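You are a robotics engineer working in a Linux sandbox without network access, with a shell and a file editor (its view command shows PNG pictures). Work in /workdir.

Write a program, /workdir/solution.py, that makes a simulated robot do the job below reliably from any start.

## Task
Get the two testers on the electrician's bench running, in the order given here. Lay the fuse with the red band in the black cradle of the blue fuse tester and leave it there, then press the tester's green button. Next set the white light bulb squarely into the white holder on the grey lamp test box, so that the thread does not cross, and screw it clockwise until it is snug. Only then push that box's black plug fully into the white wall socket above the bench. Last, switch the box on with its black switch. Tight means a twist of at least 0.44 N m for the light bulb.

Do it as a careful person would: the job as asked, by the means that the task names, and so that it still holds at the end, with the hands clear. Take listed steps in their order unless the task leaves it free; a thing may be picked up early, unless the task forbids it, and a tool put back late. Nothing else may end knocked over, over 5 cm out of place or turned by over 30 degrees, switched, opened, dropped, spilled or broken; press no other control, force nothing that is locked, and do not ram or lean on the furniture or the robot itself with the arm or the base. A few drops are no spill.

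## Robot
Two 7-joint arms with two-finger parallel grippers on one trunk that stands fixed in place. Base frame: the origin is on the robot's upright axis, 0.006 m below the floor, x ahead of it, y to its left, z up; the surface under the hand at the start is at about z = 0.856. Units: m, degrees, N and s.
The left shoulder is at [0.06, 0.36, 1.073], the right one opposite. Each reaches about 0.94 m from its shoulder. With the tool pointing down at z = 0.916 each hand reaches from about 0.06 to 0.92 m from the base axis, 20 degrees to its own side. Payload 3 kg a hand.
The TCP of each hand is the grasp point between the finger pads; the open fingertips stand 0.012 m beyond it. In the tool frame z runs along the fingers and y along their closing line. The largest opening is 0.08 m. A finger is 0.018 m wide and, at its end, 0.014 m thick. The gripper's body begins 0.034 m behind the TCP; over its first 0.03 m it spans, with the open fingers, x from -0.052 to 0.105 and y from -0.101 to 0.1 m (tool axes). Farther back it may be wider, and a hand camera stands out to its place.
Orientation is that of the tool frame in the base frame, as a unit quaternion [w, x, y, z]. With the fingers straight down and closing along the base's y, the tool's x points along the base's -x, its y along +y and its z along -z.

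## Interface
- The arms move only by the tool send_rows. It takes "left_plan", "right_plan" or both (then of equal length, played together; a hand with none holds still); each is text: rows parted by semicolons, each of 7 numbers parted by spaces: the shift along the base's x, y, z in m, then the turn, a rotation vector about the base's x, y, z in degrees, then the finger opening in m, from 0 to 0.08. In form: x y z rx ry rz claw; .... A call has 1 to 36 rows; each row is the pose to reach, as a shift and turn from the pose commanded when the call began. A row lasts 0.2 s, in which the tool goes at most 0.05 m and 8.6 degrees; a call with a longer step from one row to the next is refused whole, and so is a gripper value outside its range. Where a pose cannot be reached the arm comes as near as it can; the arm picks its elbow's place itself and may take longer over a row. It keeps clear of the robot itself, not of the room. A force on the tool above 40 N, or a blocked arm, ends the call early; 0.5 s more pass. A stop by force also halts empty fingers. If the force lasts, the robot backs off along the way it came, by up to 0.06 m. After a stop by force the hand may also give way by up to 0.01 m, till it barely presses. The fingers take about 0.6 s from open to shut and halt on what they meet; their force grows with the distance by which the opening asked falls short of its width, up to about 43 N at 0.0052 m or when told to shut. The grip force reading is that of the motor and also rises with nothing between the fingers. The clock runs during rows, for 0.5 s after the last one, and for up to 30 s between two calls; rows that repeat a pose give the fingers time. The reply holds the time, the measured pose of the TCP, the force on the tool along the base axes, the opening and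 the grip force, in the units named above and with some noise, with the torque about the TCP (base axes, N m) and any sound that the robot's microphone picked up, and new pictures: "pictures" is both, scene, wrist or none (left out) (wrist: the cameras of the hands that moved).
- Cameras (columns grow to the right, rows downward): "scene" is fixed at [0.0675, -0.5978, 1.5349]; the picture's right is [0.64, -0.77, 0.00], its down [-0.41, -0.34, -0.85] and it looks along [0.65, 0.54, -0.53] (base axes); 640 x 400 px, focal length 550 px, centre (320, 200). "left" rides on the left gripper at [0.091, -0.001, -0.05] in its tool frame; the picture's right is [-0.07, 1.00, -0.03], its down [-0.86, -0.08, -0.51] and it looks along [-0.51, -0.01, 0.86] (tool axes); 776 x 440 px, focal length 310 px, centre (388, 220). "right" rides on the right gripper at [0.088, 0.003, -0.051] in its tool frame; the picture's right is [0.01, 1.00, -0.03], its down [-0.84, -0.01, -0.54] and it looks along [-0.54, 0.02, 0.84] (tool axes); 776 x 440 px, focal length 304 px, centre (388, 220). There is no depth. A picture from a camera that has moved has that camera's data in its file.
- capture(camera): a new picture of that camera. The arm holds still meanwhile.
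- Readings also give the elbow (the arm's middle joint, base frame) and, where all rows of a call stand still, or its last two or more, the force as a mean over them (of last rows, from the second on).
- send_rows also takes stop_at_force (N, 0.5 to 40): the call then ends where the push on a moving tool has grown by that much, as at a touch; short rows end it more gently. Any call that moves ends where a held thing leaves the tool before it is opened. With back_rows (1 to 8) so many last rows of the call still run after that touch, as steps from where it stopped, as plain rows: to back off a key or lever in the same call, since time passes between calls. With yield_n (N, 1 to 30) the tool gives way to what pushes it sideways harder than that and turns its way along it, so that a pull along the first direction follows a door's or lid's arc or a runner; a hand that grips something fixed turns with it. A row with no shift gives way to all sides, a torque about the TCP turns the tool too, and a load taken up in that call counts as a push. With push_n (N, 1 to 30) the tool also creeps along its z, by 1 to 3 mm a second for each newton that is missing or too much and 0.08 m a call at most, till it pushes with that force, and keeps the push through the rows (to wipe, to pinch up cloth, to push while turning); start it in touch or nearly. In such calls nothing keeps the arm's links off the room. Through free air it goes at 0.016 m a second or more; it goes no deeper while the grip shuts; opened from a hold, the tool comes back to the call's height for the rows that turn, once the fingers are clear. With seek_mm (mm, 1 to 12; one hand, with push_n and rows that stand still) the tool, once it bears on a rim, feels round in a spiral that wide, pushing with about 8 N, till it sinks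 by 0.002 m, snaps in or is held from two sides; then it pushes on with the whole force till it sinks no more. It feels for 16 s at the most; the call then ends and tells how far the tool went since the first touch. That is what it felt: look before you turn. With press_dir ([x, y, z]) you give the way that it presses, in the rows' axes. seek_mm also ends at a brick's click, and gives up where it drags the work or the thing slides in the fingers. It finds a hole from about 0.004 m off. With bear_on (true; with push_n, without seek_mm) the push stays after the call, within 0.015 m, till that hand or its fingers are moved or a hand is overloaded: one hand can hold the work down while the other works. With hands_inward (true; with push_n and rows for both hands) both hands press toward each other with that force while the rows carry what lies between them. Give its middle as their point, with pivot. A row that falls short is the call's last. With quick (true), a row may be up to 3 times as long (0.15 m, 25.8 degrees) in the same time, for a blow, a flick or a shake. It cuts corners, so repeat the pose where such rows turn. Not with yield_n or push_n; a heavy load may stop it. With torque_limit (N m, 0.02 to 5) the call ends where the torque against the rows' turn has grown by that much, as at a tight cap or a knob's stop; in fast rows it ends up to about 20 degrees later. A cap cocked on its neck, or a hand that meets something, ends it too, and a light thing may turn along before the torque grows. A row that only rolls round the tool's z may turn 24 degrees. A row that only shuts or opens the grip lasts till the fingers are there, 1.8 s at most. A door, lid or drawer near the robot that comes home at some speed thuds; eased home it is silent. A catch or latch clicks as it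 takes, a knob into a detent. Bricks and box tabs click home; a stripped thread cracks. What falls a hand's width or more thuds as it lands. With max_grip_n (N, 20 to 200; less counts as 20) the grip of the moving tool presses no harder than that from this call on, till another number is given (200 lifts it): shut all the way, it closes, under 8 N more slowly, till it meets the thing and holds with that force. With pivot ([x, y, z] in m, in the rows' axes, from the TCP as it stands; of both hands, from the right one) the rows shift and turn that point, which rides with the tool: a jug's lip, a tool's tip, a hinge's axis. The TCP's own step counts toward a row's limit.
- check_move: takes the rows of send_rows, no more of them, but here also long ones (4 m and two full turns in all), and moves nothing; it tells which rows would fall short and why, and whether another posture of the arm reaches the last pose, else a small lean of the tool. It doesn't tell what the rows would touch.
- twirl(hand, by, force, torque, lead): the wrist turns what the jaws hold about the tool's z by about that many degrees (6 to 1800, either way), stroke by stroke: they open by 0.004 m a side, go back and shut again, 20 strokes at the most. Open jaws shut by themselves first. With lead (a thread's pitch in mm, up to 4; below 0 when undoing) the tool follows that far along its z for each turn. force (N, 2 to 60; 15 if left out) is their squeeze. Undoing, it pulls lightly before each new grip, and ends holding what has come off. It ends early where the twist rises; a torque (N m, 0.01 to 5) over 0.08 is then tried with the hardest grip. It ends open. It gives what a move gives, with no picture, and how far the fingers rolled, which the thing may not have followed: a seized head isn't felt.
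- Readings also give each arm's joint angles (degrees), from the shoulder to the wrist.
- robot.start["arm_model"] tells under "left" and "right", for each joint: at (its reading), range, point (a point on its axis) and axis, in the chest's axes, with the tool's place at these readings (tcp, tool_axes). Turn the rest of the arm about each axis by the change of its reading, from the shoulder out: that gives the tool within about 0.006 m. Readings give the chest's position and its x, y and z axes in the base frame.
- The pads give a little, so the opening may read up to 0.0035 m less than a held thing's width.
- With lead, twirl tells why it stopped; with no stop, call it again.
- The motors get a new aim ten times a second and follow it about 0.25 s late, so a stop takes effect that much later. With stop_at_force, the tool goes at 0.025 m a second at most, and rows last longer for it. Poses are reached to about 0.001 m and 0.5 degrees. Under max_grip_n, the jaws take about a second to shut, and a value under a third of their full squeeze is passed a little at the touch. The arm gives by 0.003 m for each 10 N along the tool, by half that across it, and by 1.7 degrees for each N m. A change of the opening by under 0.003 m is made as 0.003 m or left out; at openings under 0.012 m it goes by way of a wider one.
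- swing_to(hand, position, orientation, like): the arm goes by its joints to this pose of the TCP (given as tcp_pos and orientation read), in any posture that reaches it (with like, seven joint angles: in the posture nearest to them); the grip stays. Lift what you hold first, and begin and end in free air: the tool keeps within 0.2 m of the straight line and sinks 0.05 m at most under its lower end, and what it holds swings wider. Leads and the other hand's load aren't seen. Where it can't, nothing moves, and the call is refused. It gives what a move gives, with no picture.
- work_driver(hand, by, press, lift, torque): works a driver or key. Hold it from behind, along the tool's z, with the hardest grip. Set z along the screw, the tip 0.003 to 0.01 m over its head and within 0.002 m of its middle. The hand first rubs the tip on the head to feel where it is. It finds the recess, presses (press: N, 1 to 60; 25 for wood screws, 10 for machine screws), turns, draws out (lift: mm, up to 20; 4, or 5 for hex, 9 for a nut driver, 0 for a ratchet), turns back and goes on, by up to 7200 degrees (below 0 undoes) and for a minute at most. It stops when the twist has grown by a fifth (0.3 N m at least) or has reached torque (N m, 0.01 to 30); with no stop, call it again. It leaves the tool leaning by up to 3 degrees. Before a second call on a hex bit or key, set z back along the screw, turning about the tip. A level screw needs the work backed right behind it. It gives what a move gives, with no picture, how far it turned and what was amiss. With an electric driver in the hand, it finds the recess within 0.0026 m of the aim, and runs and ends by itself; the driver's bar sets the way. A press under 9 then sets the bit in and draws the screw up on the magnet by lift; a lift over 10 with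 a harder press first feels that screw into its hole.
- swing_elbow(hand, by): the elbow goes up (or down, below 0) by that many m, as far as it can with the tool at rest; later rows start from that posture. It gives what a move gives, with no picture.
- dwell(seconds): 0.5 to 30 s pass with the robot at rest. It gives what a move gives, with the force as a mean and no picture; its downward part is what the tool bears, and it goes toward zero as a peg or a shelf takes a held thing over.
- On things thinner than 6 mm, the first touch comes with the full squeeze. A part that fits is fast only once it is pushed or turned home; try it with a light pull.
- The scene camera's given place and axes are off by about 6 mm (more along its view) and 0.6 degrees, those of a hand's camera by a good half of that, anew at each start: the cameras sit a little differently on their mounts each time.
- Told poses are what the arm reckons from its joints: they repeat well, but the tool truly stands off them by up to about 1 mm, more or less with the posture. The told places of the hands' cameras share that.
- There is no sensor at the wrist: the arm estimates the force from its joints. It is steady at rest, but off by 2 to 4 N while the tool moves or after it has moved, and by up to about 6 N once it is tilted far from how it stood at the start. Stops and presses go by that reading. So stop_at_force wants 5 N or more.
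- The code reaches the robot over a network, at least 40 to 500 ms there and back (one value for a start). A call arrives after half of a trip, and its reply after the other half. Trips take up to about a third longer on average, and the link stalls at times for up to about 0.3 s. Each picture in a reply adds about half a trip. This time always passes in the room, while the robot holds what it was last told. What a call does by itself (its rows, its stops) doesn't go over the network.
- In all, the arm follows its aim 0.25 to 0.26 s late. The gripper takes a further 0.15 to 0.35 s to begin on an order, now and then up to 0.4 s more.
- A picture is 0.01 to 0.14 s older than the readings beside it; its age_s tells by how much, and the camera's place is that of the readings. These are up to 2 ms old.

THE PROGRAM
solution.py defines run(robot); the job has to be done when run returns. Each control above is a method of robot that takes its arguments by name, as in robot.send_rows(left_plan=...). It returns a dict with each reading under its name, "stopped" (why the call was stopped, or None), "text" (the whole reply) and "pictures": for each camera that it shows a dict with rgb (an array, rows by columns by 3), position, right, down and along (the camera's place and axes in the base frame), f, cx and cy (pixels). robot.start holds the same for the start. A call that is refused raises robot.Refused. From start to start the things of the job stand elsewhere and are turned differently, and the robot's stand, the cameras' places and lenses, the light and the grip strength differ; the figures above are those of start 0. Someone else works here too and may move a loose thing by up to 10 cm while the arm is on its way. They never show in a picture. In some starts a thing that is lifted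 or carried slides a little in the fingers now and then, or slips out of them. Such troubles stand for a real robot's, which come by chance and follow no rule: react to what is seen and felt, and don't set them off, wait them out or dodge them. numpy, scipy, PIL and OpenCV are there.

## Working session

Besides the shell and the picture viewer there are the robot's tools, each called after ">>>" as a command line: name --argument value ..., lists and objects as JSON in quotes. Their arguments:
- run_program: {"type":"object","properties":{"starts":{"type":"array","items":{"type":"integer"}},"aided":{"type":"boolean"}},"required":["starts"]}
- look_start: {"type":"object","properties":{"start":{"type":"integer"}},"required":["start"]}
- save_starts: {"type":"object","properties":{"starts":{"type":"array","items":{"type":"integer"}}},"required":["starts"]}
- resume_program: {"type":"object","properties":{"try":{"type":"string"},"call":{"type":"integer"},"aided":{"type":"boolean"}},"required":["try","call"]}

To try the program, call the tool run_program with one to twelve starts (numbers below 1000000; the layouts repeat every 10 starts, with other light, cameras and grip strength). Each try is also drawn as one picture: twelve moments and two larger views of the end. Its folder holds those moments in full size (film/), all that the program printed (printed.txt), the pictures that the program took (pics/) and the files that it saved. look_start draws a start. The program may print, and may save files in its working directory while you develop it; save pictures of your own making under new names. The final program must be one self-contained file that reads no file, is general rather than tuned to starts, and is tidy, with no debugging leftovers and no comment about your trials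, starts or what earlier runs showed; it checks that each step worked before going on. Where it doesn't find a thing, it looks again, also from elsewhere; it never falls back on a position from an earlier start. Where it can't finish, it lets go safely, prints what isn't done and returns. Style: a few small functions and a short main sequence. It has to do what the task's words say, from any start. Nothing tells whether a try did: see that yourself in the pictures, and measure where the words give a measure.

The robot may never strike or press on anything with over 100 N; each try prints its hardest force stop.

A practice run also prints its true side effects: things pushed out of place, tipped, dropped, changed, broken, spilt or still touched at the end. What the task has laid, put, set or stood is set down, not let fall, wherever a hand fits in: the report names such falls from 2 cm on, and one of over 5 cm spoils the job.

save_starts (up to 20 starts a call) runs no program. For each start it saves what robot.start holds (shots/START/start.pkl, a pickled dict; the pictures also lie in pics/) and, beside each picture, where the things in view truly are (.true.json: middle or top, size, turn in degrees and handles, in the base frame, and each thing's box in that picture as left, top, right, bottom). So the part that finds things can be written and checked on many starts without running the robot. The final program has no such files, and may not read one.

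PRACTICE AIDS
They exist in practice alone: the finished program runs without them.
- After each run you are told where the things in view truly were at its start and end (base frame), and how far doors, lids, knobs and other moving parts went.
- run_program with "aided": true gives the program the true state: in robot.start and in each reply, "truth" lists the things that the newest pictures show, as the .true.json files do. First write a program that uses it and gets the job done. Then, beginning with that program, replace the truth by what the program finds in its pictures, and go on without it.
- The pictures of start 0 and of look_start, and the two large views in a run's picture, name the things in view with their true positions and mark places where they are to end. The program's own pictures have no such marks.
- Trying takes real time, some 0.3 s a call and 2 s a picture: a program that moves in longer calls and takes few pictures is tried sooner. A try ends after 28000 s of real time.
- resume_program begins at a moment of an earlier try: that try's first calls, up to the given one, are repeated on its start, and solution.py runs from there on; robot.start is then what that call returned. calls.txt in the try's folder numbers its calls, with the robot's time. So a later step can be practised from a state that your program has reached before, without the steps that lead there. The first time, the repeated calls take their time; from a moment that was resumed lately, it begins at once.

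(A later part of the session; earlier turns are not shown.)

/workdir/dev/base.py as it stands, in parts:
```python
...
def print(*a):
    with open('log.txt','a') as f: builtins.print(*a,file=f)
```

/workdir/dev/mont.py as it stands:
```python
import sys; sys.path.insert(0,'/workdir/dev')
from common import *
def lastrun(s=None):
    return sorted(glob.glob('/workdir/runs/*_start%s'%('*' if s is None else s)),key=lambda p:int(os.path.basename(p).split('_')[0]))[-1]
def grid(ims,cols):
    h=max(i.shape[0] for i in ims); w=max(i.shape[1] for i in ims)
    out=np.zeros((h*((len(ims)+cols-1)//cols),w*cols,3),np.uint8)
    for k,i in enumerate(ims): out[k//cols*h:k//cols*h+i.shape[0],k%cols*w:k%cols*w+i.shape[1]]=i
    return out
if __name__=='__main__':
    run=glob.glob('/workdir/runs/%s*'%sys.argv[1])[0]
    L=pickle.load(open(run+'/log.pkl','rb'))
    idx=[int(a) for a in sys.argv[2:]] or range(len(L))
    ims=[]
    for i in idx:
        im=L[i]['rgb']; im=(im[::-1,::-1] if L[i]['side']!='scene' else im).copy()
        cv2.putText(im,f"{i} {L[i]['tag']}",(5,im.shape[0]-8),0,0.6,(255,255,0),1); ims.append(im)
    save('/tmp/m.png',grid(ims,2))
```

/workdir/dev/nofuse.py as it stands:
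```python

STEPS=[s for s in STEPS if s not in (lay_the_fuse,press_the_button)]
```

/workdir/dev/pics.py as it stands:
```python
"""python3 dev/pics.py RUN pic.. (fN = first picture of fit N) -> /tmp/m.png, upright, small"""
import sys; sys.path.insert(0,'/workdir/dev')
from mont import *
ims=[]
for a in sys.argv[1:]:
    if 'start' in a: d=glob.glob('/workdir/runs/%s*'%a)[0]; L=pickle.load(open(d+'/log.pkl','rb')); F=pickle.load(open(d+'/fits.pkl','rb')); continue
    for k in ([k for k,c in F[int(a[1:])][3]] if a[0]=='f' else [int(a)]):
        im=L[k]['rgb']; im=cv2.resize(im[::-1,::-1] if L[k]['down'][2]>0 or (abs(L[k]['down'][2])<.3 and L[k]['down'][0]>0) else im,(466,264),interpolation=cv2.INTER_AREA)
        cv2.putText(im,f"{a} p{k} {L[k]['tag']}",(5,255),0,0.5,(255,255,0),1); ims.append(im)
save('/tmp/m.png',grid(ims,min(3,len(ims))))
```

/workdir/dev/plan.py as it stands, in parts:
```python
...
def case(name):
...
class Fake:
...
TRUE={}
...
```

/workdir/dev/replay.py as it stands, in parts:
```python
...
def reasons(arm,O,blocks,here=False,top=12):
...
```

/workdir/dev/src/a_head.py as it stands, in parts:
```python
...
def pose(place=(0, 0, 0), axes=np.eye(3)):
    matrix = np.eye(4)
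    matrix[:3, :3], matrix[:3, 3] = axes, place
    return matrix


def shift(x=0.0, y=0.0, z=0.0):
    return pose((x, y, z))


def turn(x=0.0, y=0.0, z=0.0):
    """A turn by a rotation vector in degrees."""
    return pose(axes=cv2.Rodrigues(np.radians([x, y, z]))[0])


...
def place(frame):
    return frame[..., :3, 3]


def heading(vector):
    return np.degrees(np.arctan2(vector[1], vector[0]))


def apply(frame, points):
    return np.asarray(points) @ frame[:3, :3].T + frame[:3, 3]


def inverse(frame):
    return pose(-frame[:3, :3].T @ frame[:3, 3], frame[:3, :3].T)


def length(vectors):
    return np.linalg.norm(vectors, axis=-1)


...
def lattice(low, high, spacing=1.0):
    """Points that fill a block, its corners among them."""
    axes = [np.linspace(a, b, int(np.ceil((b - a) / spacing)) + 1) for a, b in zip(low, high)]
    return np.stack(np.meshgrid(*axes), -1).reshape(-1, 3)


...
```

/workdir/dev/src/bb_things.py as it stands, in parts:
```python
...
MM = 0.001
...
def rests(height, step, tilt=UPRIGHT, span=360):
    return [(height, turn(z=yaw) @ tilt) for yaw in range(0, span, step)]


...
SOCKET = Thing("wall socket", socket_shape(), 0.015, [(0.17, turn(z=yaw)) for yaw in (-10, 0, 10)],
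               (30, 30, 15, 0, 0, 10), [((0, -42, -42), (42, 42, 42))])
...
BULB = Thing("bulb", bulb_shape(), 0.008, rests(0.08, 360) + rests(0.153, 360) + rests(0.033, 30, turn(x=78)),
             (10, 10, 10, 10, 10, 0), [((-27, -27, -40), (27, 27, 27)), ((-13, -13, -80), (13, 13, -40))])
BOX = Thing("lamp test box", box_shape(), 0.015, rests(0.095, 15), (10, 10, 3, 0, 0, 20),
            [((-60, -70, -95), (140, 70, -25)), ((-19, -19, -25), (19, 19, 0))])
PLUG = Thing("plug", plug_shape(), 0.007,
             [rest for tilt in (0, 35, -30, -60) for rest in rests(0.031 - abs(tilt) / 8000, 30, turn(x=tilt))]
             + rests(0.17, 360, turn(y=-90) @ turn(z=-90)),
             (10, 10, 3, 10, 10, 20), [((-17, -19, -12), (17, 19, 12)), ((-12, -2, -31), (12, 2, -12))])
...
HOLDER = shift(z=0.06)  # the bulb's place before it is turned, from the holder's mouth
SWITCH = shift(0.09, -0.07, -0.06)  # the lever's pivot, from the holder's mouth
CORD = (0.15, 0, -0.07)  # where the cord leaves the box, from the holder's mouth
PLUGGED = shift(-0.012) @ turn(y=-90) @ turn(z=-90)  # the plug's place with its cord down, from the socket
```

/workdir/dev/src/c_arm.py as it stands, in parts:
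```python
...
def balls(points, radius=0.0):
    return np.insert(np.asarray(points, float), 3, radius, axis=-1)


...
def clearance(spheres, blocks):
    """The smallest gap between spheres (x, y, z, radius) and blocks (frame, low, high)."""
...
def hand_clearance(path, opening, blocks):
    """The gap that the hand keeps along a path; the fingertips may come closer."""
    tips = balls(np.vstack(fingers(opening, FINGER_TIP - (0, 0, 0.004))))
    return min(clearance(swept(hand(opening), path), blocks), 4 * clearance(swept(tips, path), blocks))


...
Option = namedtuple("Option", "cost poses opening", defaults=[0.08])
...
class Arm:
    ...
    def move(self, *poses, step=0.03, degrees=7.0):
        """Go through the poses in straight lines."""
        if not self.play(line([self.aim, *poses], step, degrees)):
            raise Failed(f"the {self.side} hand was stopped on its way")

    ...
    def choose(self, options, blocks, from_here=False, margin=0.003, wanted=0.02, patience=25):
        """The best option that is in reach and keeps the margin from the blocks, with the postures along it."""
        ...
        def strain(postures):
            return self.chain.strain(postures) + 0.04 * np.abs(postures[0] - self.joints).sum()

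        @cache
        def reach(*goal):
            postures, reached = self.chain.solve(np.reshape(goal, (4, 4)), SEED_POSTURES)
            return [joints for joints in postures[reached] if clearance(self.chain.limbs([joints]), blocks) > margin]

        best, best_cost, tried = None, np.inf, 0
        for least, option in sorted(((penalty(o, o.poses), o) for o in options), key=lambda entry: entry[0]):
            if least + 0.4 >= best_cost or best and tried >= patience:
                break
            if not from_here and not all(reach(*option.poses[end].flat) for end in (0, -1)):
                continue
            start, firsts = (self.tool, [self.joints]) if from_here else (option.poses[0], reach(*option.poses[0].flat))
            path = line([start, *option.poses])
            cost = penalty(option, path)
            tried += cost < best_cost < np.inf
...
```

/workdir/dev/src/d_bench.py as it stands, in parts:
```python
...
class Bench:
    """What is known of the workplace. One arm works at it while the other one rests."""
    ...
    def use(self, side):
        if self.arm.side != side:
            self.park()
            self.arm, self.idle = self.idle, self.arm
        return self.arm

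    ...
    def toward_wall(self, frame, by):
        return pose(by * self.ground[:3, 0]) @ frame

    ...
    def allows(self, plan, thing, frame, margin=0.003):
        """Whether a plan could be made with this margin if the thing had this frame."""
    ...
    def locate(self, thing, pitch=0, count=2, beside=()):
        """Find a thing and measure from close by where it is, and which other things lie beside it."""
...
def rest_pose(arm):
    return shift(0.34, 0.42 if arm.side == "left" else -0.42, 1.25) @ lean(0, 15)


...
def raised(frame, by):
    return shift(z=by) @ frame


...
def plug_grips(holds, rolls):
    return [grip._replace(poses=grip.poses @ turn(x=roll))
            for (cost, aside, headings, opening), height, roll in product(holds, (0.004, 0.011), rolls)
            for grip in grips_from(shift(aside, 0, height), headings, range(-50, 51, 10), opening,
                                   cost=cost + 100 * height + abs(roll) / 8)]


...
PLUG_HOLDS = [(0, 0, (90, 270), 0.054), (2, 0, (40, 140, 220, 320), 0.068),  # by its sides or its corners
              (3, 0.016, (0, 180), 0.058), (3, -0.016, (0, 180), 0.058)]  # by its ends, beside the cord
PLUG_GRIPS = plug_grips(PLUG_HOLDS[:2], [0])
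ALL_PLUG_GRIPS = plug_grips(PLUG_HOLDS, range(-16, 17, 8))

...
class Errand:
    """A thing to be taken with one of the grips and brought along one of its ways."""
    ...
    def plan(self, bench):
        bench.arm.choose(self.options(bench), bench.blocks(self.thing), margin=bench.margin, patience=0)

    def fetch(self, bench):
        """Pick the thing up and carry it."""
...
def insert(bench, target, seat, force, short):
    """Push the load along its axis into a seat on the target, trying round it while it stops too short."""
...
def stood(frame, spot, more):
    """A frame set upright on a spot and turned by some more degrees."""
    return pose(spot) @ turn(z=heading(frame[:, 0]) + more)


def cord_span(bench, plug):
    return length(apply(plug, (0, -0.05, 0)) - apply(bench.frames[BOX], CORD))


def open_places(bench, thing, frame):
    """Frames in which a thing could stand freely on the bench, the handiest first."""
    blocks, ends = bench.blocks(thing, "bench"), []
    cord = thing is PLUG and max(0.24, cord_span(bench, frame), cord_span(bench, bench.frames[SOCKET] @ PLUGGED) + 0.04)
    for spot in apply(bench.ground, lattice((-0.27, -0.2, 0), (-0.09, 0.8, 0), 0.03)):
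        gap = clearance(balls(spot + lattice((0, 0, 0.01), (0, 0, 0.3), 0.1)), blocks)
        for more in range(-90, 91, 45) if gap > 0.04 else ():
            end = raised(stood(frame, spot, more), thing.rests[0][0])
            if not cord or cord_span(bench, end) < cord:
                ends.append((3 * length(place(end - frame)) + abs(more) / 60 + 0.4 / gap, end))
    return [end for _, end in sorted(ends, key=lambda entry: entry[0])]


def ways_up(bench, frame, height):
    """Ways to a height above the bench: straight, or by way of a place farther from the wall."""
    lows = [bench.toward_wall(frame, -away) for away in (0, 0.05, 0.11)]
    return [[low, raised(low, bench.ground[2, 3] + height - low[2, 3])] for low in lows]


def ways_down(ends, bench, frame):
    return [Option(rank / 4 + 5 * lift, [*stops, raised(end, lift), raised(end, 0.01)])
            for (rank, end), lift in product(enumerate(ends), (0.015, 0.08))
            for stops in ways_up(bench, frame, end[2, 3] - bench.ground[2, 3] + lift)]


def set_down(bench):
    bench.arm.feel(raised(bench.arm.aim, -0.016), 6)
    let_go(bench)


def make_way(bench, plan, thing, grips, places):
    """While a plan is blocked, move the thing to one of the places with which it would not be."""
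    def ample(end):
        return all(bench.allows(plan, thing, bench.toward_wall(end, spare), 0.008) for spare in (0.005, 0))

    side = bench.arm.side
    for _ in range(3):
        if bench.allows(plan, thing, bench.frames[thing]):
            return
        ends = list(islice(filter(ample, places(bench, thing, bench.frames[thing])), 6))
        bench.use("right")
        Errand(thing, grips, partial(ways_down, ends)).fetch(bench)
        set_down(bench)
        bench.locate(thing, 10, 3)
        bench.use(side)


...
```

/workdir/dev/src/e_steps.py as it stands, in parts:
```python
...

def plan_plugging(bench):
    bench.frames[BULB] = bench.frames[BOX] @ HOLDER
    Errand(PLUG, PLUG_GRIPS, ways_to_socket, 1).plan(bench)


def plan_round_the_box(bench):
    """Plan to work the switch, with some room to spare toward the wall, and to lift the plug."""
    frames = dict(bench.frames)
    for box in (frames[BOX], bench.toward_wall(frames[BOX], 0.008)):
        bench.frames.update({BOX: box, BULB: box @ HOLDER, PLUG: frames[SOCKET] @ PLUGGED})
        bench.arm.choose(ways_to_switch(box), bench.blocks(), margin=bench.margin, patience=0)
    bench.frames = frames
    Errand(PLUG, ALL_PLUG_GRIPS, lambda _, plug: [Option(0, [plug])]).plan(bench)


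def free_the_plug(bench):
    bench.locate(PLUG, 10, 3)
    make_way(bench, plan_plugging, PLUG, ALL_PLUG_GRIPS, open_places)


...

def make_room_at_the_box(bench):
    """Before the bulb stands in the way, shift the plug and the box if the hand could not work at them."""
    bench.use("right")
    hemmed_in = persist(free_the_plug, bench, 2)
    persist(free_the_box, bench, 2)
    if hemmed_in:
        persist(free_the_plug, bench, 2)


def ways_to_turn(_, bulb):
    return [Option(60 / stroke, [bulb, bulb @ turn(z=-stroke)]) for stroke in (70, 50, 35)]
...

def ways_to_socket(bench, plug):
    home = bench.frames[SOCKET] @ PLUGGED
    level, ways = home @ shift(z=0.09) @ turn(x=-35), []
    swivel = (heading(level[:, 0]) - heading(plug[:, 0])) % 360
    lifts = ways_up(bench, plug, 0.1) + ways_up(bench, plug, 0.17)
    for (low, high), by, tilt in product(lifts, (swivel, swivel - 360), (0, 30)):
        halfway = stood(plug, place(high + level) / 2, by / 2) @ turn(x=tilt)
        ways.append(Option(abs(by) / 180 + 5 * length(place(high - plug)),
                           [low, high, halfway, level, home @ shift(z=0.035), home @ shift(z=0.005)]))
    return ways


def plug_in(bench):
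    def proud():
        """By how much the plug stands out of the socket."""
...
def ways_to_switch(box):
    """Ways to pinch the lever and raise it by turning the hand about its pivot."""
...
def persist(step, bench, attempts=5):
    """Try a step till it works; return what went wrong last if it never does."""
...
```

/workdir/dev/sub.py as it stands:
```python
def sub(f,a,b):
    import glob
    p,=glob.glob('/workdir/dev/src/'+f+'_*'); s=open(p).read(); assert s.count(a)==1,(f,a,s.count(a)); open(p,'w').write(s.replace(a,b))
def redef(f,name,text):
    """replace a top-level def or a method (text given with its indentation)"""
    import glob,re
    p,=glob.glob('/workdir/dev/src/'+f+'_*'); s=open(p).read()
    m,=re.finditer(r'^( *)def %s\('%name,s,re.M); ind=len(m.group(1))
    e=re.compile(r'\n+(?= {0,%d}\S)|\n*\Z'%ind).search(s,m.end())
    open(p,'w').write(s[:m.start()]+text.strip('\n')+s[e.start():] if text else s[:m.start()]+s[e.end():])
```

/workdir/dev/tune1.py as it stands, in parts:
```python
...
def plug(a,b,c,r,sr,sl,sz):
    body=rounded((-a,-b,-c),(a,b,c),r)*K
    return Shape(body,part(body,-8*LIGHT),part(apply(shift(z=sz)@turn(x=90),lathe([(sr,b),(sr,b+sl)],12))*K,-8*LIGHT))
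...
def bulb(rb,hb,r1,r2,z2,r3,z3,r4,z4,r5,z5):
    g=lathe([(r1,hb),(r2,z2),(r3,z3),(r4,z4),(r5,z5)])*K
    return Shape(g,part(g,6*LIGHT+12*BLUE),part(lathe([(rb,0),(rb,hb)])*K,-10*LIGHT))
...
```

```bash
cd /workdir && cat > /tmp/e.py <<'EOF'
import sys; sys.path.insert(0,'/workdir/dev')
from sub import *
sub('bb','''(10, 10, 10, 10, 10, 0), [((-27, -27, -40), (27, 27, 27)), ((-13, -13, -80), (13, 13, -40))])''','''(10, 10, 10, 10, 10, 0),
             [((-18, -18, 10), (18, 18, 25)), ((-27, -27, -40), (27, 27, 10)), ((-13, -13, -80), (13, 13, -40))])''')
sub('c','''        best, best_cost, tried = None, np.inf, 0
''','''        @cache
        def fits(opening, *goal):
            return hand_clearance([np.reshape(goal, (4, 4))], opening, blocks) > margin

        best, best_cost, tried = None, np.inf, 0
        options = [option for option in options if fits(option.opening, *option.poses[-1].flat)]
''')
redef('d','open_places','''
def open_places(bench, thing, frame):
    """Frames in which a thing could stand freely on the bench, the handiest first."""
    blocks, ends = bench.blocks(thing, "bench"), []
    cord = thing is PLUG and max(0.24, cord_span(bench, frame), cord_span(bench, bench.frames[SOCKET] @ PLUGGED) + 0.04)
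    for spot in apply(bench.ground, lattice((-0.27, -0.2, 0), (-0.06, 0.8, 0), 0.03)):
        gap = clearance(balls(spot + lattice((0, 0, 0.01), (0, 0, 0.3), 0.1)), blocks)
        for more in range(-90, 91, 30) if gap > 0.04 else ():
            end = raised(stood(frame, spot, more), thing.rests[0][0])
            if not cord or cord_span(bench, end) < cord:
                ends.append((60 * length(place(end - frame)) ** 2 + abs(more) / 60 + 0.4 / gap, end))
    return [end for _, end in sorted(ends, key=lambda entry: entry[0])]
''')
redef('d','make_way','''
def make_way(bench, plan, thing, grips, places, spring=0):
    """While a plan is blocked, move the thing to a place with which it is not, even if it springs round a little."""
    def ample(end):
        spares = [bench.toward_wall(end, 0.005) @ turn(z=spring), end @ turn(z=-spring)]
        return all(bench.allows(plan, thing, spare, 0.008) for spare in spares)

    side = bench.arm.side
    for _ in range(3):
        if bench.allows(plan, thing, bench.frames[thing]):
            return
        ends = list(islice(filter(ample, places(bench, thing, bench.frames[thing])), 6))
        bench.use("right")
        Errand(thing, grips, partial(ways_down, ends)).fetch(bench)
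        set_down(bench)
        bench.locate(thing, 10, 3)
        bench.use(side)
''')
redef('e','plan_round_the_box','''
def plan_round_the_box(bench):
    """Plan to lift the plug, to reach the socket past the bulb and to work the switch."""
    box = bench.frames[BOX]
    Errand(PLUG, ALL_PLUG_GRIPS, ways_out).plan(bench)
    bench.frames.update({BULB: box @ HOLDER, PLUG: bench.frames[SOCKET] @ PLUGGED})
    Errand(PLUG, SIDE_GRIPS, ways_out, lift=0).plan(bench)
    for spare in (0, 0.008):
        bench.frames[BOX] = bench.toward_wall(box, spare)
        bench.arm.choose(ways_to_switch(bench.frames[BOX]), bench.blocks(), margin=bench.margin, patience=0)
''')
sub('e','def plan_plugging','''def ways_out(_, plug):
    return [Option(0, [plug @ shift(z=0.03)])]


def plan_plugging''')
sub('d','PLUG_GRIPS = plug_grips(PLUG_HOLDS[:2], [0])\n','SIDE_GRIPS = plug_grips(PLUG_HOLDS[:1], [0])\nPLUG_GRIPS = plug_grips(PLUG_HOLDS[:2], [0])\n')
redef('e','make_room_at_the_box','''
def make_room_at_the_box(bench):
    """Before the bulb stands in the way, shift the box and the plug if the hand could not work at them."""
    bench.use("right")
    for _ in range(2):
        hemmed_in = persist(free_the_box, bench, 2)
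        persist(free_the_plug, bench, 2)
        if not hemmed_in:
            break
''')
EOF
python3 /tmp/e.py; dev/mk; dev/pp all 8 3 18 13 2 6
```

```text
ok  3 all [c0.6 -4/20/-0.3>-11/20/-0.3 gap11 o60 n7 0s] put lamp test box [-0.17  0.22] -8 [c3.2 35/41/+0.6>35/41/+0.6 gap7 o54 n7 1s] put plug [-0.14  0.01] 116 [c2.7 90/60/-0.9>40/60/-0.9 gap10 o80 n8 2s] [c1.9 23/0/+0.0>-3/90/+1.0 gap34 o54 n9 3s] [c1.6 60/47/+0.7>23/17/+0.1 gap14 o30 n6 0s] calls 175 71s
ok  8 all [c0.1 8/0/-0.0>-6/0/-0.0 gap50 o60 n7 1s] put lamp test box [-0.17  0.04] -4 [c5.5 -39/41/-0.6>21/41/-0.6 gap13 o68 n7 1s] put plug [-0.09 -0.14] 175 [c1.9 30/40/-0.6>-40/40/-0.6 gap13 o80 n8 6s] [c4.9 33/40/-0.6>31/66/+0.5 gap13 o68 n9 1s] [c1.6 65/47/+0.7>28/17/+0.1 gap14 o30 n6 0s] calls 176 75s
ok  18 all [c0.1 98/0/-0.0>84/0/-0.0 gap40 o60 n7 1s] put lamp test box [-0.17  0.05] -4 [c3.5 -7/34/-0.5>-7/34/-0.5 gap4 o54 n7 0s] put plug [-0.09 -0.14] 115 [c2.5 0/30/-0.5>-35/30/-0.5 gap16 o80 n8 7s] [c4.3 -27/30/-0.5>22/71/+0.6 gap11 o68 n9 1s] [c0.2 84/50/+0.8>84/14/+0.2 gap13 o30 n6 0s] calls 194 64s
ok  13 all [c0.6 -4/20/-0.3>-11/20/-0.3 gap11 o60 n7 0s] put lamp test box [-0.17  0.22] -8 [c3.2 35/41/+0.6>35/41/+0.6 gap7 o54 n7 1s] put plug [-0.14  0.01] 116 [c2.7 90/60/-0.9>40/60/-0.9 gap10 o80 n8 2s] [c2.3 23/30/-0.5>-3/60/+0.9 gap20 o54 n9 2s] [c1.6 60/47/+0.7>23/17/+0.1 gap14 o30 n6 0s] calls 183 66s
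ok  2 all [c2.2 0/40/-0.6>-50/40/-0.6 gap16 o80 n8 5s] [c3.4 79/20/-0.3>10/77/+0.6 gap8 o68 n9 1s] [c0.1 -88/45/+0.7>-88/9/+0.2 gap17 o30 n6 0s] calls 124 11s
ok  6 all [c0.6 30/20/-0.3>9/20/-0.3 gap24 o60 n7 0s] put lamp test box [-0.17  0.13] -19 [c3.2 50/30/-0.5>50/30/-0.5 gap15 o68 n7 2s] put plug [-0.11 -0.11] -88 [c2.2 0/40/-0.6>-50/40/-0.6 gap16 o80 n8 3s] [c3.2 130/20/+0.3>14/77/-0.6 gap26 o68 n9 1s] [c0.2 69/50/+0.8>69/14/+0.2 gap10 o30 n6 0s] calls 169 84s
```

```bash
cd /workdir && cat > /tmp/e.py <<'EOF'
import sys; sys.path.insert(0,'/workdir/dev')
from sub import *
redef('e','ways_to_socket','''
def ways_to_socket(bench, plug):
    """Ways on which the plug is turned to face the socket: all at once when lifted, or swivelled and then tilted."""
    home = bench.frames[SOCKET] @ PLUGGED
    level, ways = home @ shift(z=0.09) @ turn(x=-35), []
    swivel = (heading(level[:, 0]) - heading(plug[:, 0])) % 360
    for low, high in ways_up(bench, plug, 0.1) + ways_up(bench, plug, 0.17):
        turns = [(1, [pose(place(high), home[:3, :3])])]
        turns += [(abs(by) / 180, [stood(plug, place(high + level) / 2, by / 2) @ turn(x=tilt), level])
                  for by, tilt in product((swivel, swivel - 360), (0, 30))]
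        ways += [Option(cost + 5 * length(place(high - plug)),
                        [low, high, *stops, home @ shift(z=0.035), home @ shift(z=0.005)]) for cost, stops in turns]
    return ways
''')
sub('e','''    bench.locate(PLUG, 10, 3)
    make_way(bench, plan_plugging, PLUG, ALL_PLUG_GRIPS, open_places)''','''    bench.locate(PLUG, 10, 3)
    make_way(bench, plan_plugging, PLUG, ALL_PLUG_GRIPS, open_places, 8)''')
sub('e','''        make_way(bench, plan_plugging, PLUG, ALL_PLUG_GRIPS, open_places)''','''        make_way(bench, plan_plugging, PLUG, ALL_PLUG_GRIPS, open_places, 8)''')
EOF
python3 /tmp/e.py; dev/mk; dev/pp all 8 18
```

```text
ok  18 all [c0.1 98/0/-0.0>84/0/-0.0 gap40 o60 n7 1s] put lamp test box [-0.17  0.05] -4 [c3.5 -7/34/-0.5>-7/34/-0.5 gap4 o54 n7 0s] put plug [-0.09 -0.14] 115 [c2.5 0/30/-0.5>-35/30/-0.5 gap16 o80 n8 7s] [c4.3 -27/30/-0.5>22/71/+0.6 gap11 o68 n9 1s] [c0.2 84/50/+0.8>84/14/+0.2 gap13 o30 n6 0s] calls 194 66s
ok  8 all [c0.1 8/0/-0.0>-6/0/-0.0 gap50 o60 n7 1s] put lamp test box [-0.17  0.04] -4 [c5.5 -39/41/-0.6>21/41/-0.6 gap13 o68 n7 1s] put plug [-0.09 -0.14] 175 [c1.9 30/40/-0.6>-40/40/-0.6 gap13 o80 n8 5s] [c4.9 33/40/-0.6>31/66/+0.5 gap13 o68 n9 1s] [c1.6 65/47/+0.7>28/17/+0.1 gap14 o30 n6 0s] calls 176 84s
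```

```bash
cd /workdir && cat dev/replay.py | head -60
```

```text
"""bench state of a run at a fit index, and reasons why options fail"""
import sys; sys.path.insert(0,'/workdir/dev')
import plan
from plan import *
from collections import Counter
def state(run,n):
    d=glob.glob('/workdir/runs/%s*'%run)[0]; F=pickle.load(open(d+'/fits.pkl','rb')); L=pickle.load(open(d+'/log.pkl','rb'))
    TH={t.name:t for t in vars(plan).values() if isinstance(t,Thing)}; b=Bench(Fake())
    for kind,name,fr,V in F[:n+1]:
        if kind=='fit' and 'yellow' not in name and 'blue' not in name: b.frames[TH[name]]=fr
        if kind=='fit' and name=='wall socket': b.ground=raised(fr,-.17)
    r=L[V[-1][0]]['reply']
    for a in(b.arm,b.idle): a.read(r,UPRIGHT)
    TRUE.update(b.frames); return b,F
def names(blocks):
    return [([k for k,c in FURNITURE.items() if np.allclose(c[0],lo)]+[t.name for t in TRUE for c in t.bulk if np.allclose(MM*np.array(c[0]),lo)]+['robot'])[0] for f,lo,hi in blocks]
def reasons(arm,O,blocks,here=False,top=12):
    ex={}; N=names(blocks)
    for o in O:
        path=line([arm.tool if here else o.poses[0],*o.poses]); g=hand_clearance(o.poses,o.opening,blocks)
        if g>-.005: g=hand_clearance(path,o.opening,blocks)
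        if g<-.005 and not here: continue
        key='%s>%s'%(plan._tool(o.poses[1]),plan._tool(o.poses[-1]))
        if g<.003: k='hand %s %.0f'%(N[np.argmin([hand_clearance(path,o.opening,[b]) for b in blocks])],g*1000)
        else:
            S,ok=arm.chain.solve(o.poses[0],SEED_POSTURES); S=[arm.joints] if here else S[ok]
            for n in range(2,len(o.poses)+1):
                P=arm.chain.follow(line([path[0],*o.poses[:n]]),S) if len(S) else []
                if not len(P): break
            if not len(P): k='lost%d'%(n-1) if len(S) else 'unreach'
            else:
                c=np.array([[clearance(arm.chain.limbs(p),[b]) for b in blocks] for p in P]); i=c.min(1).argmax()
                k='%s %d/%d limb %s %.0f gap %.0f'%('OK' if c[i].min()>.005 else 'no',(c.min(1)>.005).sum(),len(P),N[c[i].argmin()],c[i].min()*1000,g*1000)
        ex.setdefault(key,Counter())[k]+=1
    for k,v in sorted(ex.items(),key=lambda e:-sum(s[:2] in('OK','no') for s in e[1]))[:top]: print(' ',k,dict(v.most_common(5)))
```

```bash
cd /workdir && cat > /tmp/t4.py <<'EOF'
import sys; sys.argv,args=sys.argv[:1],sys.argv[1:]
sys.path.insert(0,'/workdir/dev')
from replay import *
name=args[0]; mv=[float(a) for a in args[1:]]
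G,F=case(name); robot=Fake(); b=Bench(robot); b.ground=G
b.frames={globals()[k]:G@v for k,v in F.items()}; b.frames[SOCKET]=G@shift(z=.17)
for a in(b.arm,b.idle): a.move(rest_pose(a))
B=G@shift(mv[0]*MM,mv[1]*MM)@F['BOX']@shift(.04)@turn(z=mv[2])@shift(-.04); b.frames[BOX]=B; b.frames[BULB]=B@HOLDER; TRUE.update(b.frames)
for x,y,yaw in np.reshape(mv[3:],(-1,3)):
    b.frames[PLUG]=G@shift(x,y,.031)@turn(z=yaw); print(x,y,yaw,'span %.2f'%cord_span(b,b.frames[PLUG]))
    reasons(b.arm,Errand(PLUG,PLUG_GRIPS,ways_to_socket,1).options(b),b.blocks(PLUG),top=4)
EOF
python3 /tmp/t4.py 8 0 0 -14 -.1 .26 90 -.12 .24 130 -.12 .22 -90
```

```text
-0.1 0.26 90.0 span 0.22
  -2/50/+0.8>-2/40/-0.6 {'hand bulb -1': 1, 'hand bulb -5': 1, 'hand bulb 2': 1}
  -2/40/-0.6>-2/50/+0.8 {'hand drawer cabinet 1': 1, 'hand drawer cabinet -4': 1}
-0.12 0.24 130.0 span 0.24
  38/50/+0.8>-2/40/-0.6 {'hand bulb -3': 1, 'hand bulb -2': 1, 'hand bulb -4': 1, 'hand drawer cabinet -1': 1}
-0.12 0.22 -90.0 span 0.23
```

```bash
cd /workdir && python3 dev/pics.py 023_start8 f20 f25; A='## make_room' dev/lg 023_start8 | head -24
```

```text
=== 023_start8
## make_room_at_the_box call 116 cpu 26
#20 [130] fit plug sup 0.78 ev 163 err [0.6 1.5 -0.9] yaw 113 tilt 1.1 (true 113 1)
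# chose of 195 cost 7.0 -50/43/-0.6 -> 39/43/-0.6 gap 9 open 0.068
#21 [134] confirm plug sup 0.71 ev 53 err [0.3 1.1 -0.8] yaw 113 tilt 1.0 (true 113 1)
#22 [138] held plug sup 0.34 ev 3 err [0.4 2.2 -1.1] yaw 113 tilt 1.1 (true 112 5)
# slide [1.5 -1.1 -0.9] [-0. 0. -0.] w 0.0575
# chose of 15 cost 0.9 -50/43/-0.7 -> 39/43/-0.6 gap 16 open 0.068
## set_down call 149 cpu 87
!150 r t 282.0 [0.7703, -0.6033, 0.896] F [1.9, 3.4, 2.2] M [0.25, 0.25, -0.02] w 0.055 {'force': 6} 
#23 [163] fit plug sup 0.27 ev -11 err [89.8 -5.9 146.8] yaw 111 tilt 99.4 (true -143 55)
#24 [169] fit plug sup 0.57 ev 51 err [-0.5 1.9 -1.1] yaw -142 tilt 55.0 (true -143 55)
#25 [177] fit plug sup 0.36 ev 7 err [-1.2 0.3 -1.1] yaw -142 tilt 56.2 (true -143 55)
#26 [186] fit plug sup 0.55 ev 48 err [85.7 723.7 -18.] yaw -77 tilt 34.9 (true -143 55)
#27 [196] fit plug sup 0.41 ev 20 err [110.5 841.8 -2.4] yaw 132 tilt 3.9 (true -143 55)
#! FAILED the plug is nowhere to be seen
#28 [205] fit plug sup 0.50 ev 37 err [75.9 536.3 -13.8] yaw -65 tilt 39.7 (true -143 55)
#29 [226] fit plug sup 0.41 ev 21 err [75.5 619.9 -9.1] yaw 111 tilt 27.7 (true -143 55)
#30 [236] fit plug sup 0.57 ev 52 err [-0.2 1.7 -1.2] yaw -142 tilt 54.8 (true -143 55)
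#31 [244] fit plug sup 0.40 ev 22 err [-1.4 0.6 -0.4] yaw -140 tilt 56.3 (true -143 55)
#32 [255] fit plug sup 0.52 ev 42 err [84.1 722.6 -16.9] yaw -74 tilt 37.3 (true -143 55)
#33 [264] fit plug sup 0.45 ev 30 err [109.4 840.9 -2.4] yaw 132 tilt 3.7 (true -143 55)
#! FAILED the plug is nowhere to be seen
#34 [274] fit box sup 0.75 ev 182 err [-0.2 1.1 -1.3] yaw 8 tilt 0.0 (true 8 0)
```

View /tmp/m.png

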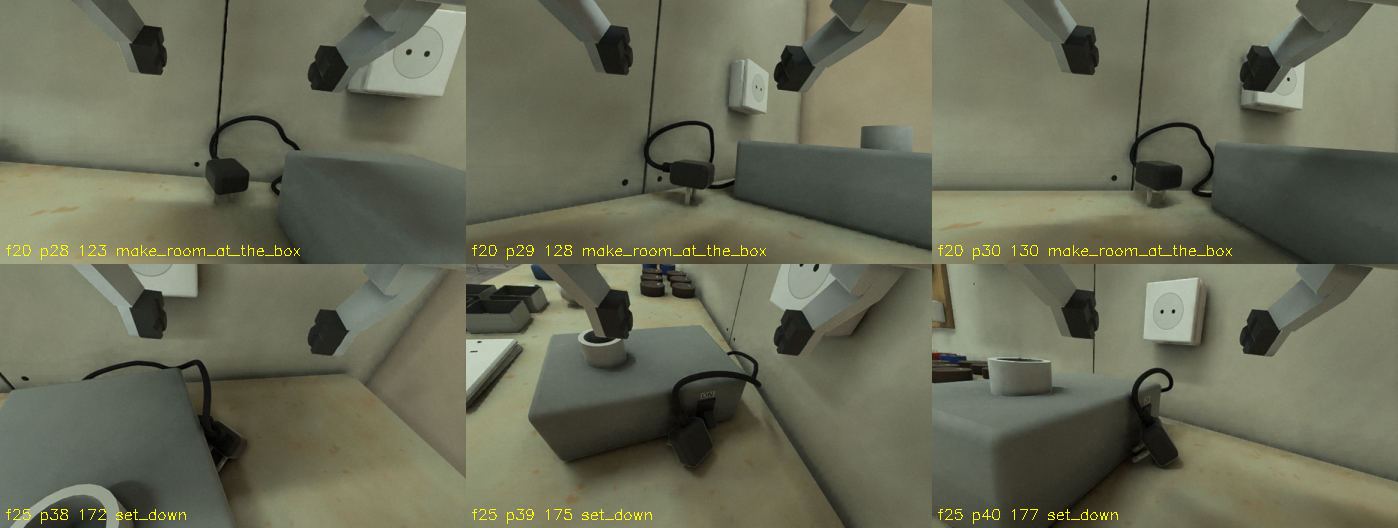

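```bash
cd /workdir && cat > /tmp/e.py <<'EOF'
import sys; sys.path.insert(0,'/workdir/dev')
from sub import *
redef('e','ways_to_socket','''
def ways_to_socket(bench, plug):
    """Ways on which the plug is swivelled and tilted as it goes, or is turned first and then passes over the bulb."""
    home = bench.frames[SOCKET] @ PLUGGED
    level, ready, ways = home @ shift(z=0.09) @ turn(x=-35), home @ shift(z=0.035), []
    swivel = (heading(level[:, 0]) - heading(plug[:, 0])) % 360
    for (low, high), by, tilt in product(ways_up(bench, plug, (0.1, 0.17)), (swivel, swivel - 360), (0, 30)):
        ways.append((abs(by) / 180, [low, high, stood(plug, place(high + level) / 2, by / 2) @ turn(x=tilt), level]))
    for low, high in ways_up(bench, plug, (0.18, 0.22)):
        ways.append((1, [low, high, pose(place(high), home[:3, :3]), raised(ready, high[2, 3] - home[2, 3])]))
    return [Option(cost + 5 * length(place(stops[1] - plug)), [*stops, ready, home @ shift(z=0.005)])
            for cost, stops in ways]
''')
redef('d','ways_up','''
def ways_up(bench, frame, heights):
    """Ways to these heights above the bench: straight, or by way of a place farther from the wall."""
    lows = [bench.toward_wall(frame, -away) for away in (0, 0.05, 0.11)]
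    return [[low, raised(low, bench.ground[2, 3] + height - low[2, 3])] for low, height in product(lows, heights)]
''')
sub('d','end[2, 3] - bench.ground[2, 3] + lift)]','[end[2, 3] - bench.ground[2, 3] + lift])]')
EOF
python3 /tmp/e.py; python3 /tmp/t4.py 8 0 0 -14 -.06 .23 115  -.1 .24 115 -.1 .24 85 -.1 .24 145 -.1 .24 55
```

```text
-0.06 0.23 115.0 span 0.21
  23/50/+0.8>-2/40/-0.6 {'hand lamp test box 1': 1, 'hand drawer cabinet -4': 1}
-0.1 0.24 115.0 span 0.22
  23/50/+0.8>-2/40/-0.6 {'lost6': 1, 'hand drawer cabinet -1': 1, 'hand bulb 2': 1, 'hand drawer cabinet -4': 1}
  23/40/-0.6>-2/50/+0.8 {'hand bulb -3': 2}
-0.1 0.24 85.0 span 0.20
  -7/50/+0.8>-2/40/-0.6 {'hand bulb -2': 1, 'hand drawer cabinet -0': 1, 'hand bulb 2': 1, 'hand drawer cabinet -3': 1}
  -7/40/-0.6>-2/50/+0.8 {'hand bulb -3': 3, 'hand bulb -1': 1}
-0.1 0.24 145.0 span 0.24
  53/40/+0.6>-2/50/-0.8 {'hand bulb -3': 1}
-0.1 0.24 55.0 span 0.17
  -37/50/+0.8>-2/40/-0.6 {'hand bulb -5': 1, 'hand bulb -1': 1}
  -37/40/-0.6>-2/50/+0.8 {'hand bulb -3': 3, 'hand bulb -1': 1}
```

```bash
cd /workdir && grep -E "^.1(3[5-9]|4[0-9]|5[0-5]) " runs/023_start8/log.txt | sed 's/M \[[^]]*\]//' | cut -c1-130; cat dev/x1.py | head -30
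```

```text
.135 send_rows r t 261.4 [0.8906, -0.281, 0.8971] F [1.5, -0.6, 0.1]  w 0.068 q [46, 81, -68, 63, 36, 45, 40]  {'stop_at_force': 9
.136 send_rows r t 263.4 [0.8908, -0.2813, 0.8963] F [1.8, -0.9, -0.1]  w 0.0575 q [46, 81, -68, 63, 36, 45, 40]    
.137 send_rows r t 264.6 [0.8911, -0.2812, 0.9085] F [2.0, -1.5, -2.1]  w 0.0575 q [46, 80, -68, 63, 35, 45, 40]    
.138 picture 32
.139 swing_to r t 266.4 [0.8362, -0.2815, 0.9091] F [1.8, -1.1, -2.0]  w 0.0575 q [58, 75, -68, 84, 37, 37, 36] dq 0.1   
.140 swing_to r t 268.1 [0.7812, -0.2809, 0.9081] F [1.5, -0.4, -1.1]  w 0.0552 q [67, 69, -68, 99, 36, 31, 35] dq 2.6   
.141 swing_to r t 269.0 [0.7817, -0.2814, 0.9534] F [2.2, -0.7, -2.6]  w 0.0552 q [68, 66, -71, 99, 33, 34, 34] dq 3.2   
.142 swing_to r t 270.1 [0.7807, -0.308, 0.9771] F [1.7, -0.3, -2.9]  w 0.0552 q [67, 60, -70, 104, 36, 27, 21] dq 1.4   
.143 swing_to r t 271.5 [0.7785, -0.3618, 0.9768] F [2.1, 1.1, -2.9]  w 0.0552 q [55, 45, -56, 111, 38, 9, -6] dq 3.1   
.144 swing_to r t 273.2 [0.7768, -0.4153, 0.9768] F [1.5, 0.8, -2.1]  w 0.0552 q [24, 30, -24, 113, 40, -2, -38] dq 2.6   
.145 swing_to r t 275.1 [0.7743, -0.4699, 0.9759] F [1.1, 1.1, -2.4]  w 0.0552 q [-17, 27, 14, 111, 44, 0, -71] dq 1.4   
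.146 swing_to r t 276.4 [0.7733, -0.5239, 0.9766] F [1.5, 1.8, -0.9]  w 0.0552 q [-35, 30, 26, 106, 45, 13, -93] dq 0.2   
.147 swing_to r t 277.6 [0.7712, -0.5768, 0.9762] F [2.4, 3.5, -0.4]  w 0.055 q [-43, 34, 27, 98, 40, 31, -105] dq 0.4   
.148 swing_to r t 278.6 [0.7701, -0.6036, 0.9538] F [2.1, 2.5, -0.6]  w 0.055 q [-45, 39, 26, 92, 36, 39, -110] dq 0.3   
.149 swing_to r t 279.5 [0.7704, -0.604, 0.9069] F [2.4, 3.5, 0.2]  w 0.055 q [-45, 44, 26, 91, 37, 36, -114] dq 0.2   
!150 send_rows r t 282.0 [0.7703, -0.6033, 0.896] F [1.9, 3.4, 2.2]  w 0.055 q [-45, 45, 27, 91, 37, 35, -115]  {'stop_at_force': 
.151 send_rows r t 283.7 [0.7698, -0.6043, 0.8957] F [0.8, 1.7, 0.9]  w 0.071 q [-46, 45, 27, 91, 37, 35, -115]    
.152 send_rows r t 285.3 [0.7324, -0.6336, 0.9468] F [1.0, 1.1, 1.1]  w 0.071 q [-51, 37, 27, 97, 38, 40, -116]    
.153 swing_to r t 287.2 [0.741, -0.616, 0.9581] F [0.8, 1.0, 0.9]  w 0.071 q [-40, 34, 18, 93, 26, 45, -78] dq 1.0   
.154 swing_to r t 289.0 [0.7478, -0.6054, 0.9792] F [-0.6, -0.1, 0.8]  w 0.071 q [-31, 33, 10, 89, 13, 49, -41] dq 0.8   
.155 swing_to r t 290.8 [0.754, -0.601, 1.0161] F [-0.6, 0.5, -0.3]  w 0.071 q [-21, 31, 2, 86, 0, 54, -4] dq 0.7   

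PRESS=0.004
def run(robot):
    arm=Arm(robot,'right'); arm.opening=0; arm.aim=arm.tool; S=arm.tool; C=pose(place(S))
    def at(d,z=0): return raised(C@turn(z=-d)@inverse(C)@S,z)
    def M(): return '%.2f'%robot.last['right_moment'][2]
    def F(): return '%.0f'%robot.last['right_contact_force'][2]
    for k in range(6):
        out=[]
        arm.move(at(0)); out+=['back',M()]; arm.move(at(5)); out+=['fwd',M()]; arm.grip(0); out+=['shut',M(),F()]
        if PRESS: arm.move(at(5,-PRESS)); out+=['press',M(),F()]
        for d in range(10,61,5) if k>=3 else (10,20,40,60):
            arm.play(line([arm.aim,at(d,-PRESS-d/60*.0007)],degrees=3)); out.append(M())
        out+=['Fz',F()]; robot.dwell(seconds=3); out+=['dwell',M()]
        arm.grip(.074); out+=['open',M()]; robot.capture(camera='right')
        b,x=TRUTH['light bulb'],TRUTH['lamp test box']
        print(*out,'| bulb',b['yaw'],b['centre'][2],'box',x['yaw'],arm.sounds)
```

```bash
cd /workdir && cat > /tmp/e.py <<'EOF'
import sys; sys.path.insert(0,'/workdir/dev')
from sub import *
redef('e','ways_to_socket','''
def ways_to_socket(bench, plug):
    home = bench.frames[SOCKET] @ PLUGGED
    level, ways = home @ shift(z=0.09) @ turn(x=-35), []
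    swivel = (heading(level[:, 0]) - heading(plug[:, 0])) % 360
    for (low, high), by, tilt in product(ways_up(bench, plug, (0.1, 0.17)), (swivel, swivel - 360), (0, 30)):
        halfway = stood(plug, place(high + level) / 2, by / 2) @ turn(x=tilt)
        ways.append(Option(abs(by) / 180 + 5 * length(place(high - plug)),
                           [low, high, halfway, level, home @ shift(z=0.035), home @ shift(z=0.005)]))
    return ways
''')
redef('d','cord_span','''
def cord_span(bench, plug):
    """How much cord it takes from the box to the plug, round the box's corner if need be."""
    end = apply(inverse(bench.frames[BOX]) @ plug, (0, -0.05, 0)) - CORD
    corner = np.array([0, np.copysign(0.08, end[1]) if end[0] < -0.02 and end[2] < 0.05 else 0, 0])
    return length(corner) + length(end - corner)
''')
sub('d','max(0.24, cord_span','max(0.17, cord_span')
sub('bb','CORD = (0.15, 0, -0.07)','CORD = (0.16, 0, -0.07)')
EOF
python3 /tmp/e.py; dev/mk; dev/pp all 8 18 3 6
```

```text
ok  18 all [c0.1 98/0/-0.0>84/0/-0.0 gap40 o60 n7 1s] put lamp test box [-0.17  0.05] -4 [c3.5 -7/34/-0.5>-7/34/-0.5 gap4 o54 n7 0s] put plug [-0.09 -0.14] 115 [c2.5 0/30/-0.5>-35/30/-0.5 gap16 o80 n8 8s] [c4.3 -27/30/-0.5>22/71/+0.6 gap11 o68 n9 1s] [c0.2 84/50/+0.8>84/14/+0.2 gap13 o30 n6 0s] calls 194 55s
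ok  8 all [c0.1 8/0/-0.0>-6/0/-0.0 gap50 o60 n7 1s] put lamp test box [-0.17  0.04] -4 [c5.5 -39/41/-0.6>21/41/-0.6 gap13 o68 n7 1s] put plug [-0.09 -0.14] 175 [c1.9 30/40/-0.6>-40/40/-0.6 gap13 o80 n8 6s] [c4.9 33/40/-0.6>31/66/+0.5 gap13 o68 n9 1s] [c1.6 65/47/+0.7>28/17/+0.1 gap14 o30 n6 0s] calls 176 61s
ok  3 all [c0.6 -4/20/-0.3>-11/20/-0.3 gap11 o60 n7 0s] put lamp test box [-0.17  0.22] -8 [c3.2 35/41/+0.6>35/41/+0.6 gap7 o54 n7 1s] put plug [-0.14  0.01] 116 [c2.7 90/60/-0.9>40/60/-0.9 gap10 o80 n8 2s] [c1.9 23/0/+0.0>-3/90/+1.0 gap34 o54 n9 3s] [c1.6 60/47/+0.7>23/17/+0.1 gap14 o30 n6 0s] calls 175 70s
ok  6 all [c0.6 30/20/-0.3>9/20/-0.3 gap24 o60 n7 0s] put lamp test box [-0.17  0.13] -19 [c3.5 50/30/-0.5>-10/30/-0.5 gap15 o68 n7 2s] put plug [-0.09 -0.08] -148 [c2.2 0/40/-0.6>-50/40/-0.6 gap16 o80 n8 3s] [c3.6 70/20/+0.3>14/77/-0.6 gap29 o68 n9 1s] [c0.2 69/50/+0.8>69/14/+0.2 gap10 o30 n6 0s] calls 171 87s
```

```bash
cd /workdir && dev/mk dev/nofuse.py
```

```text
(no output)
```

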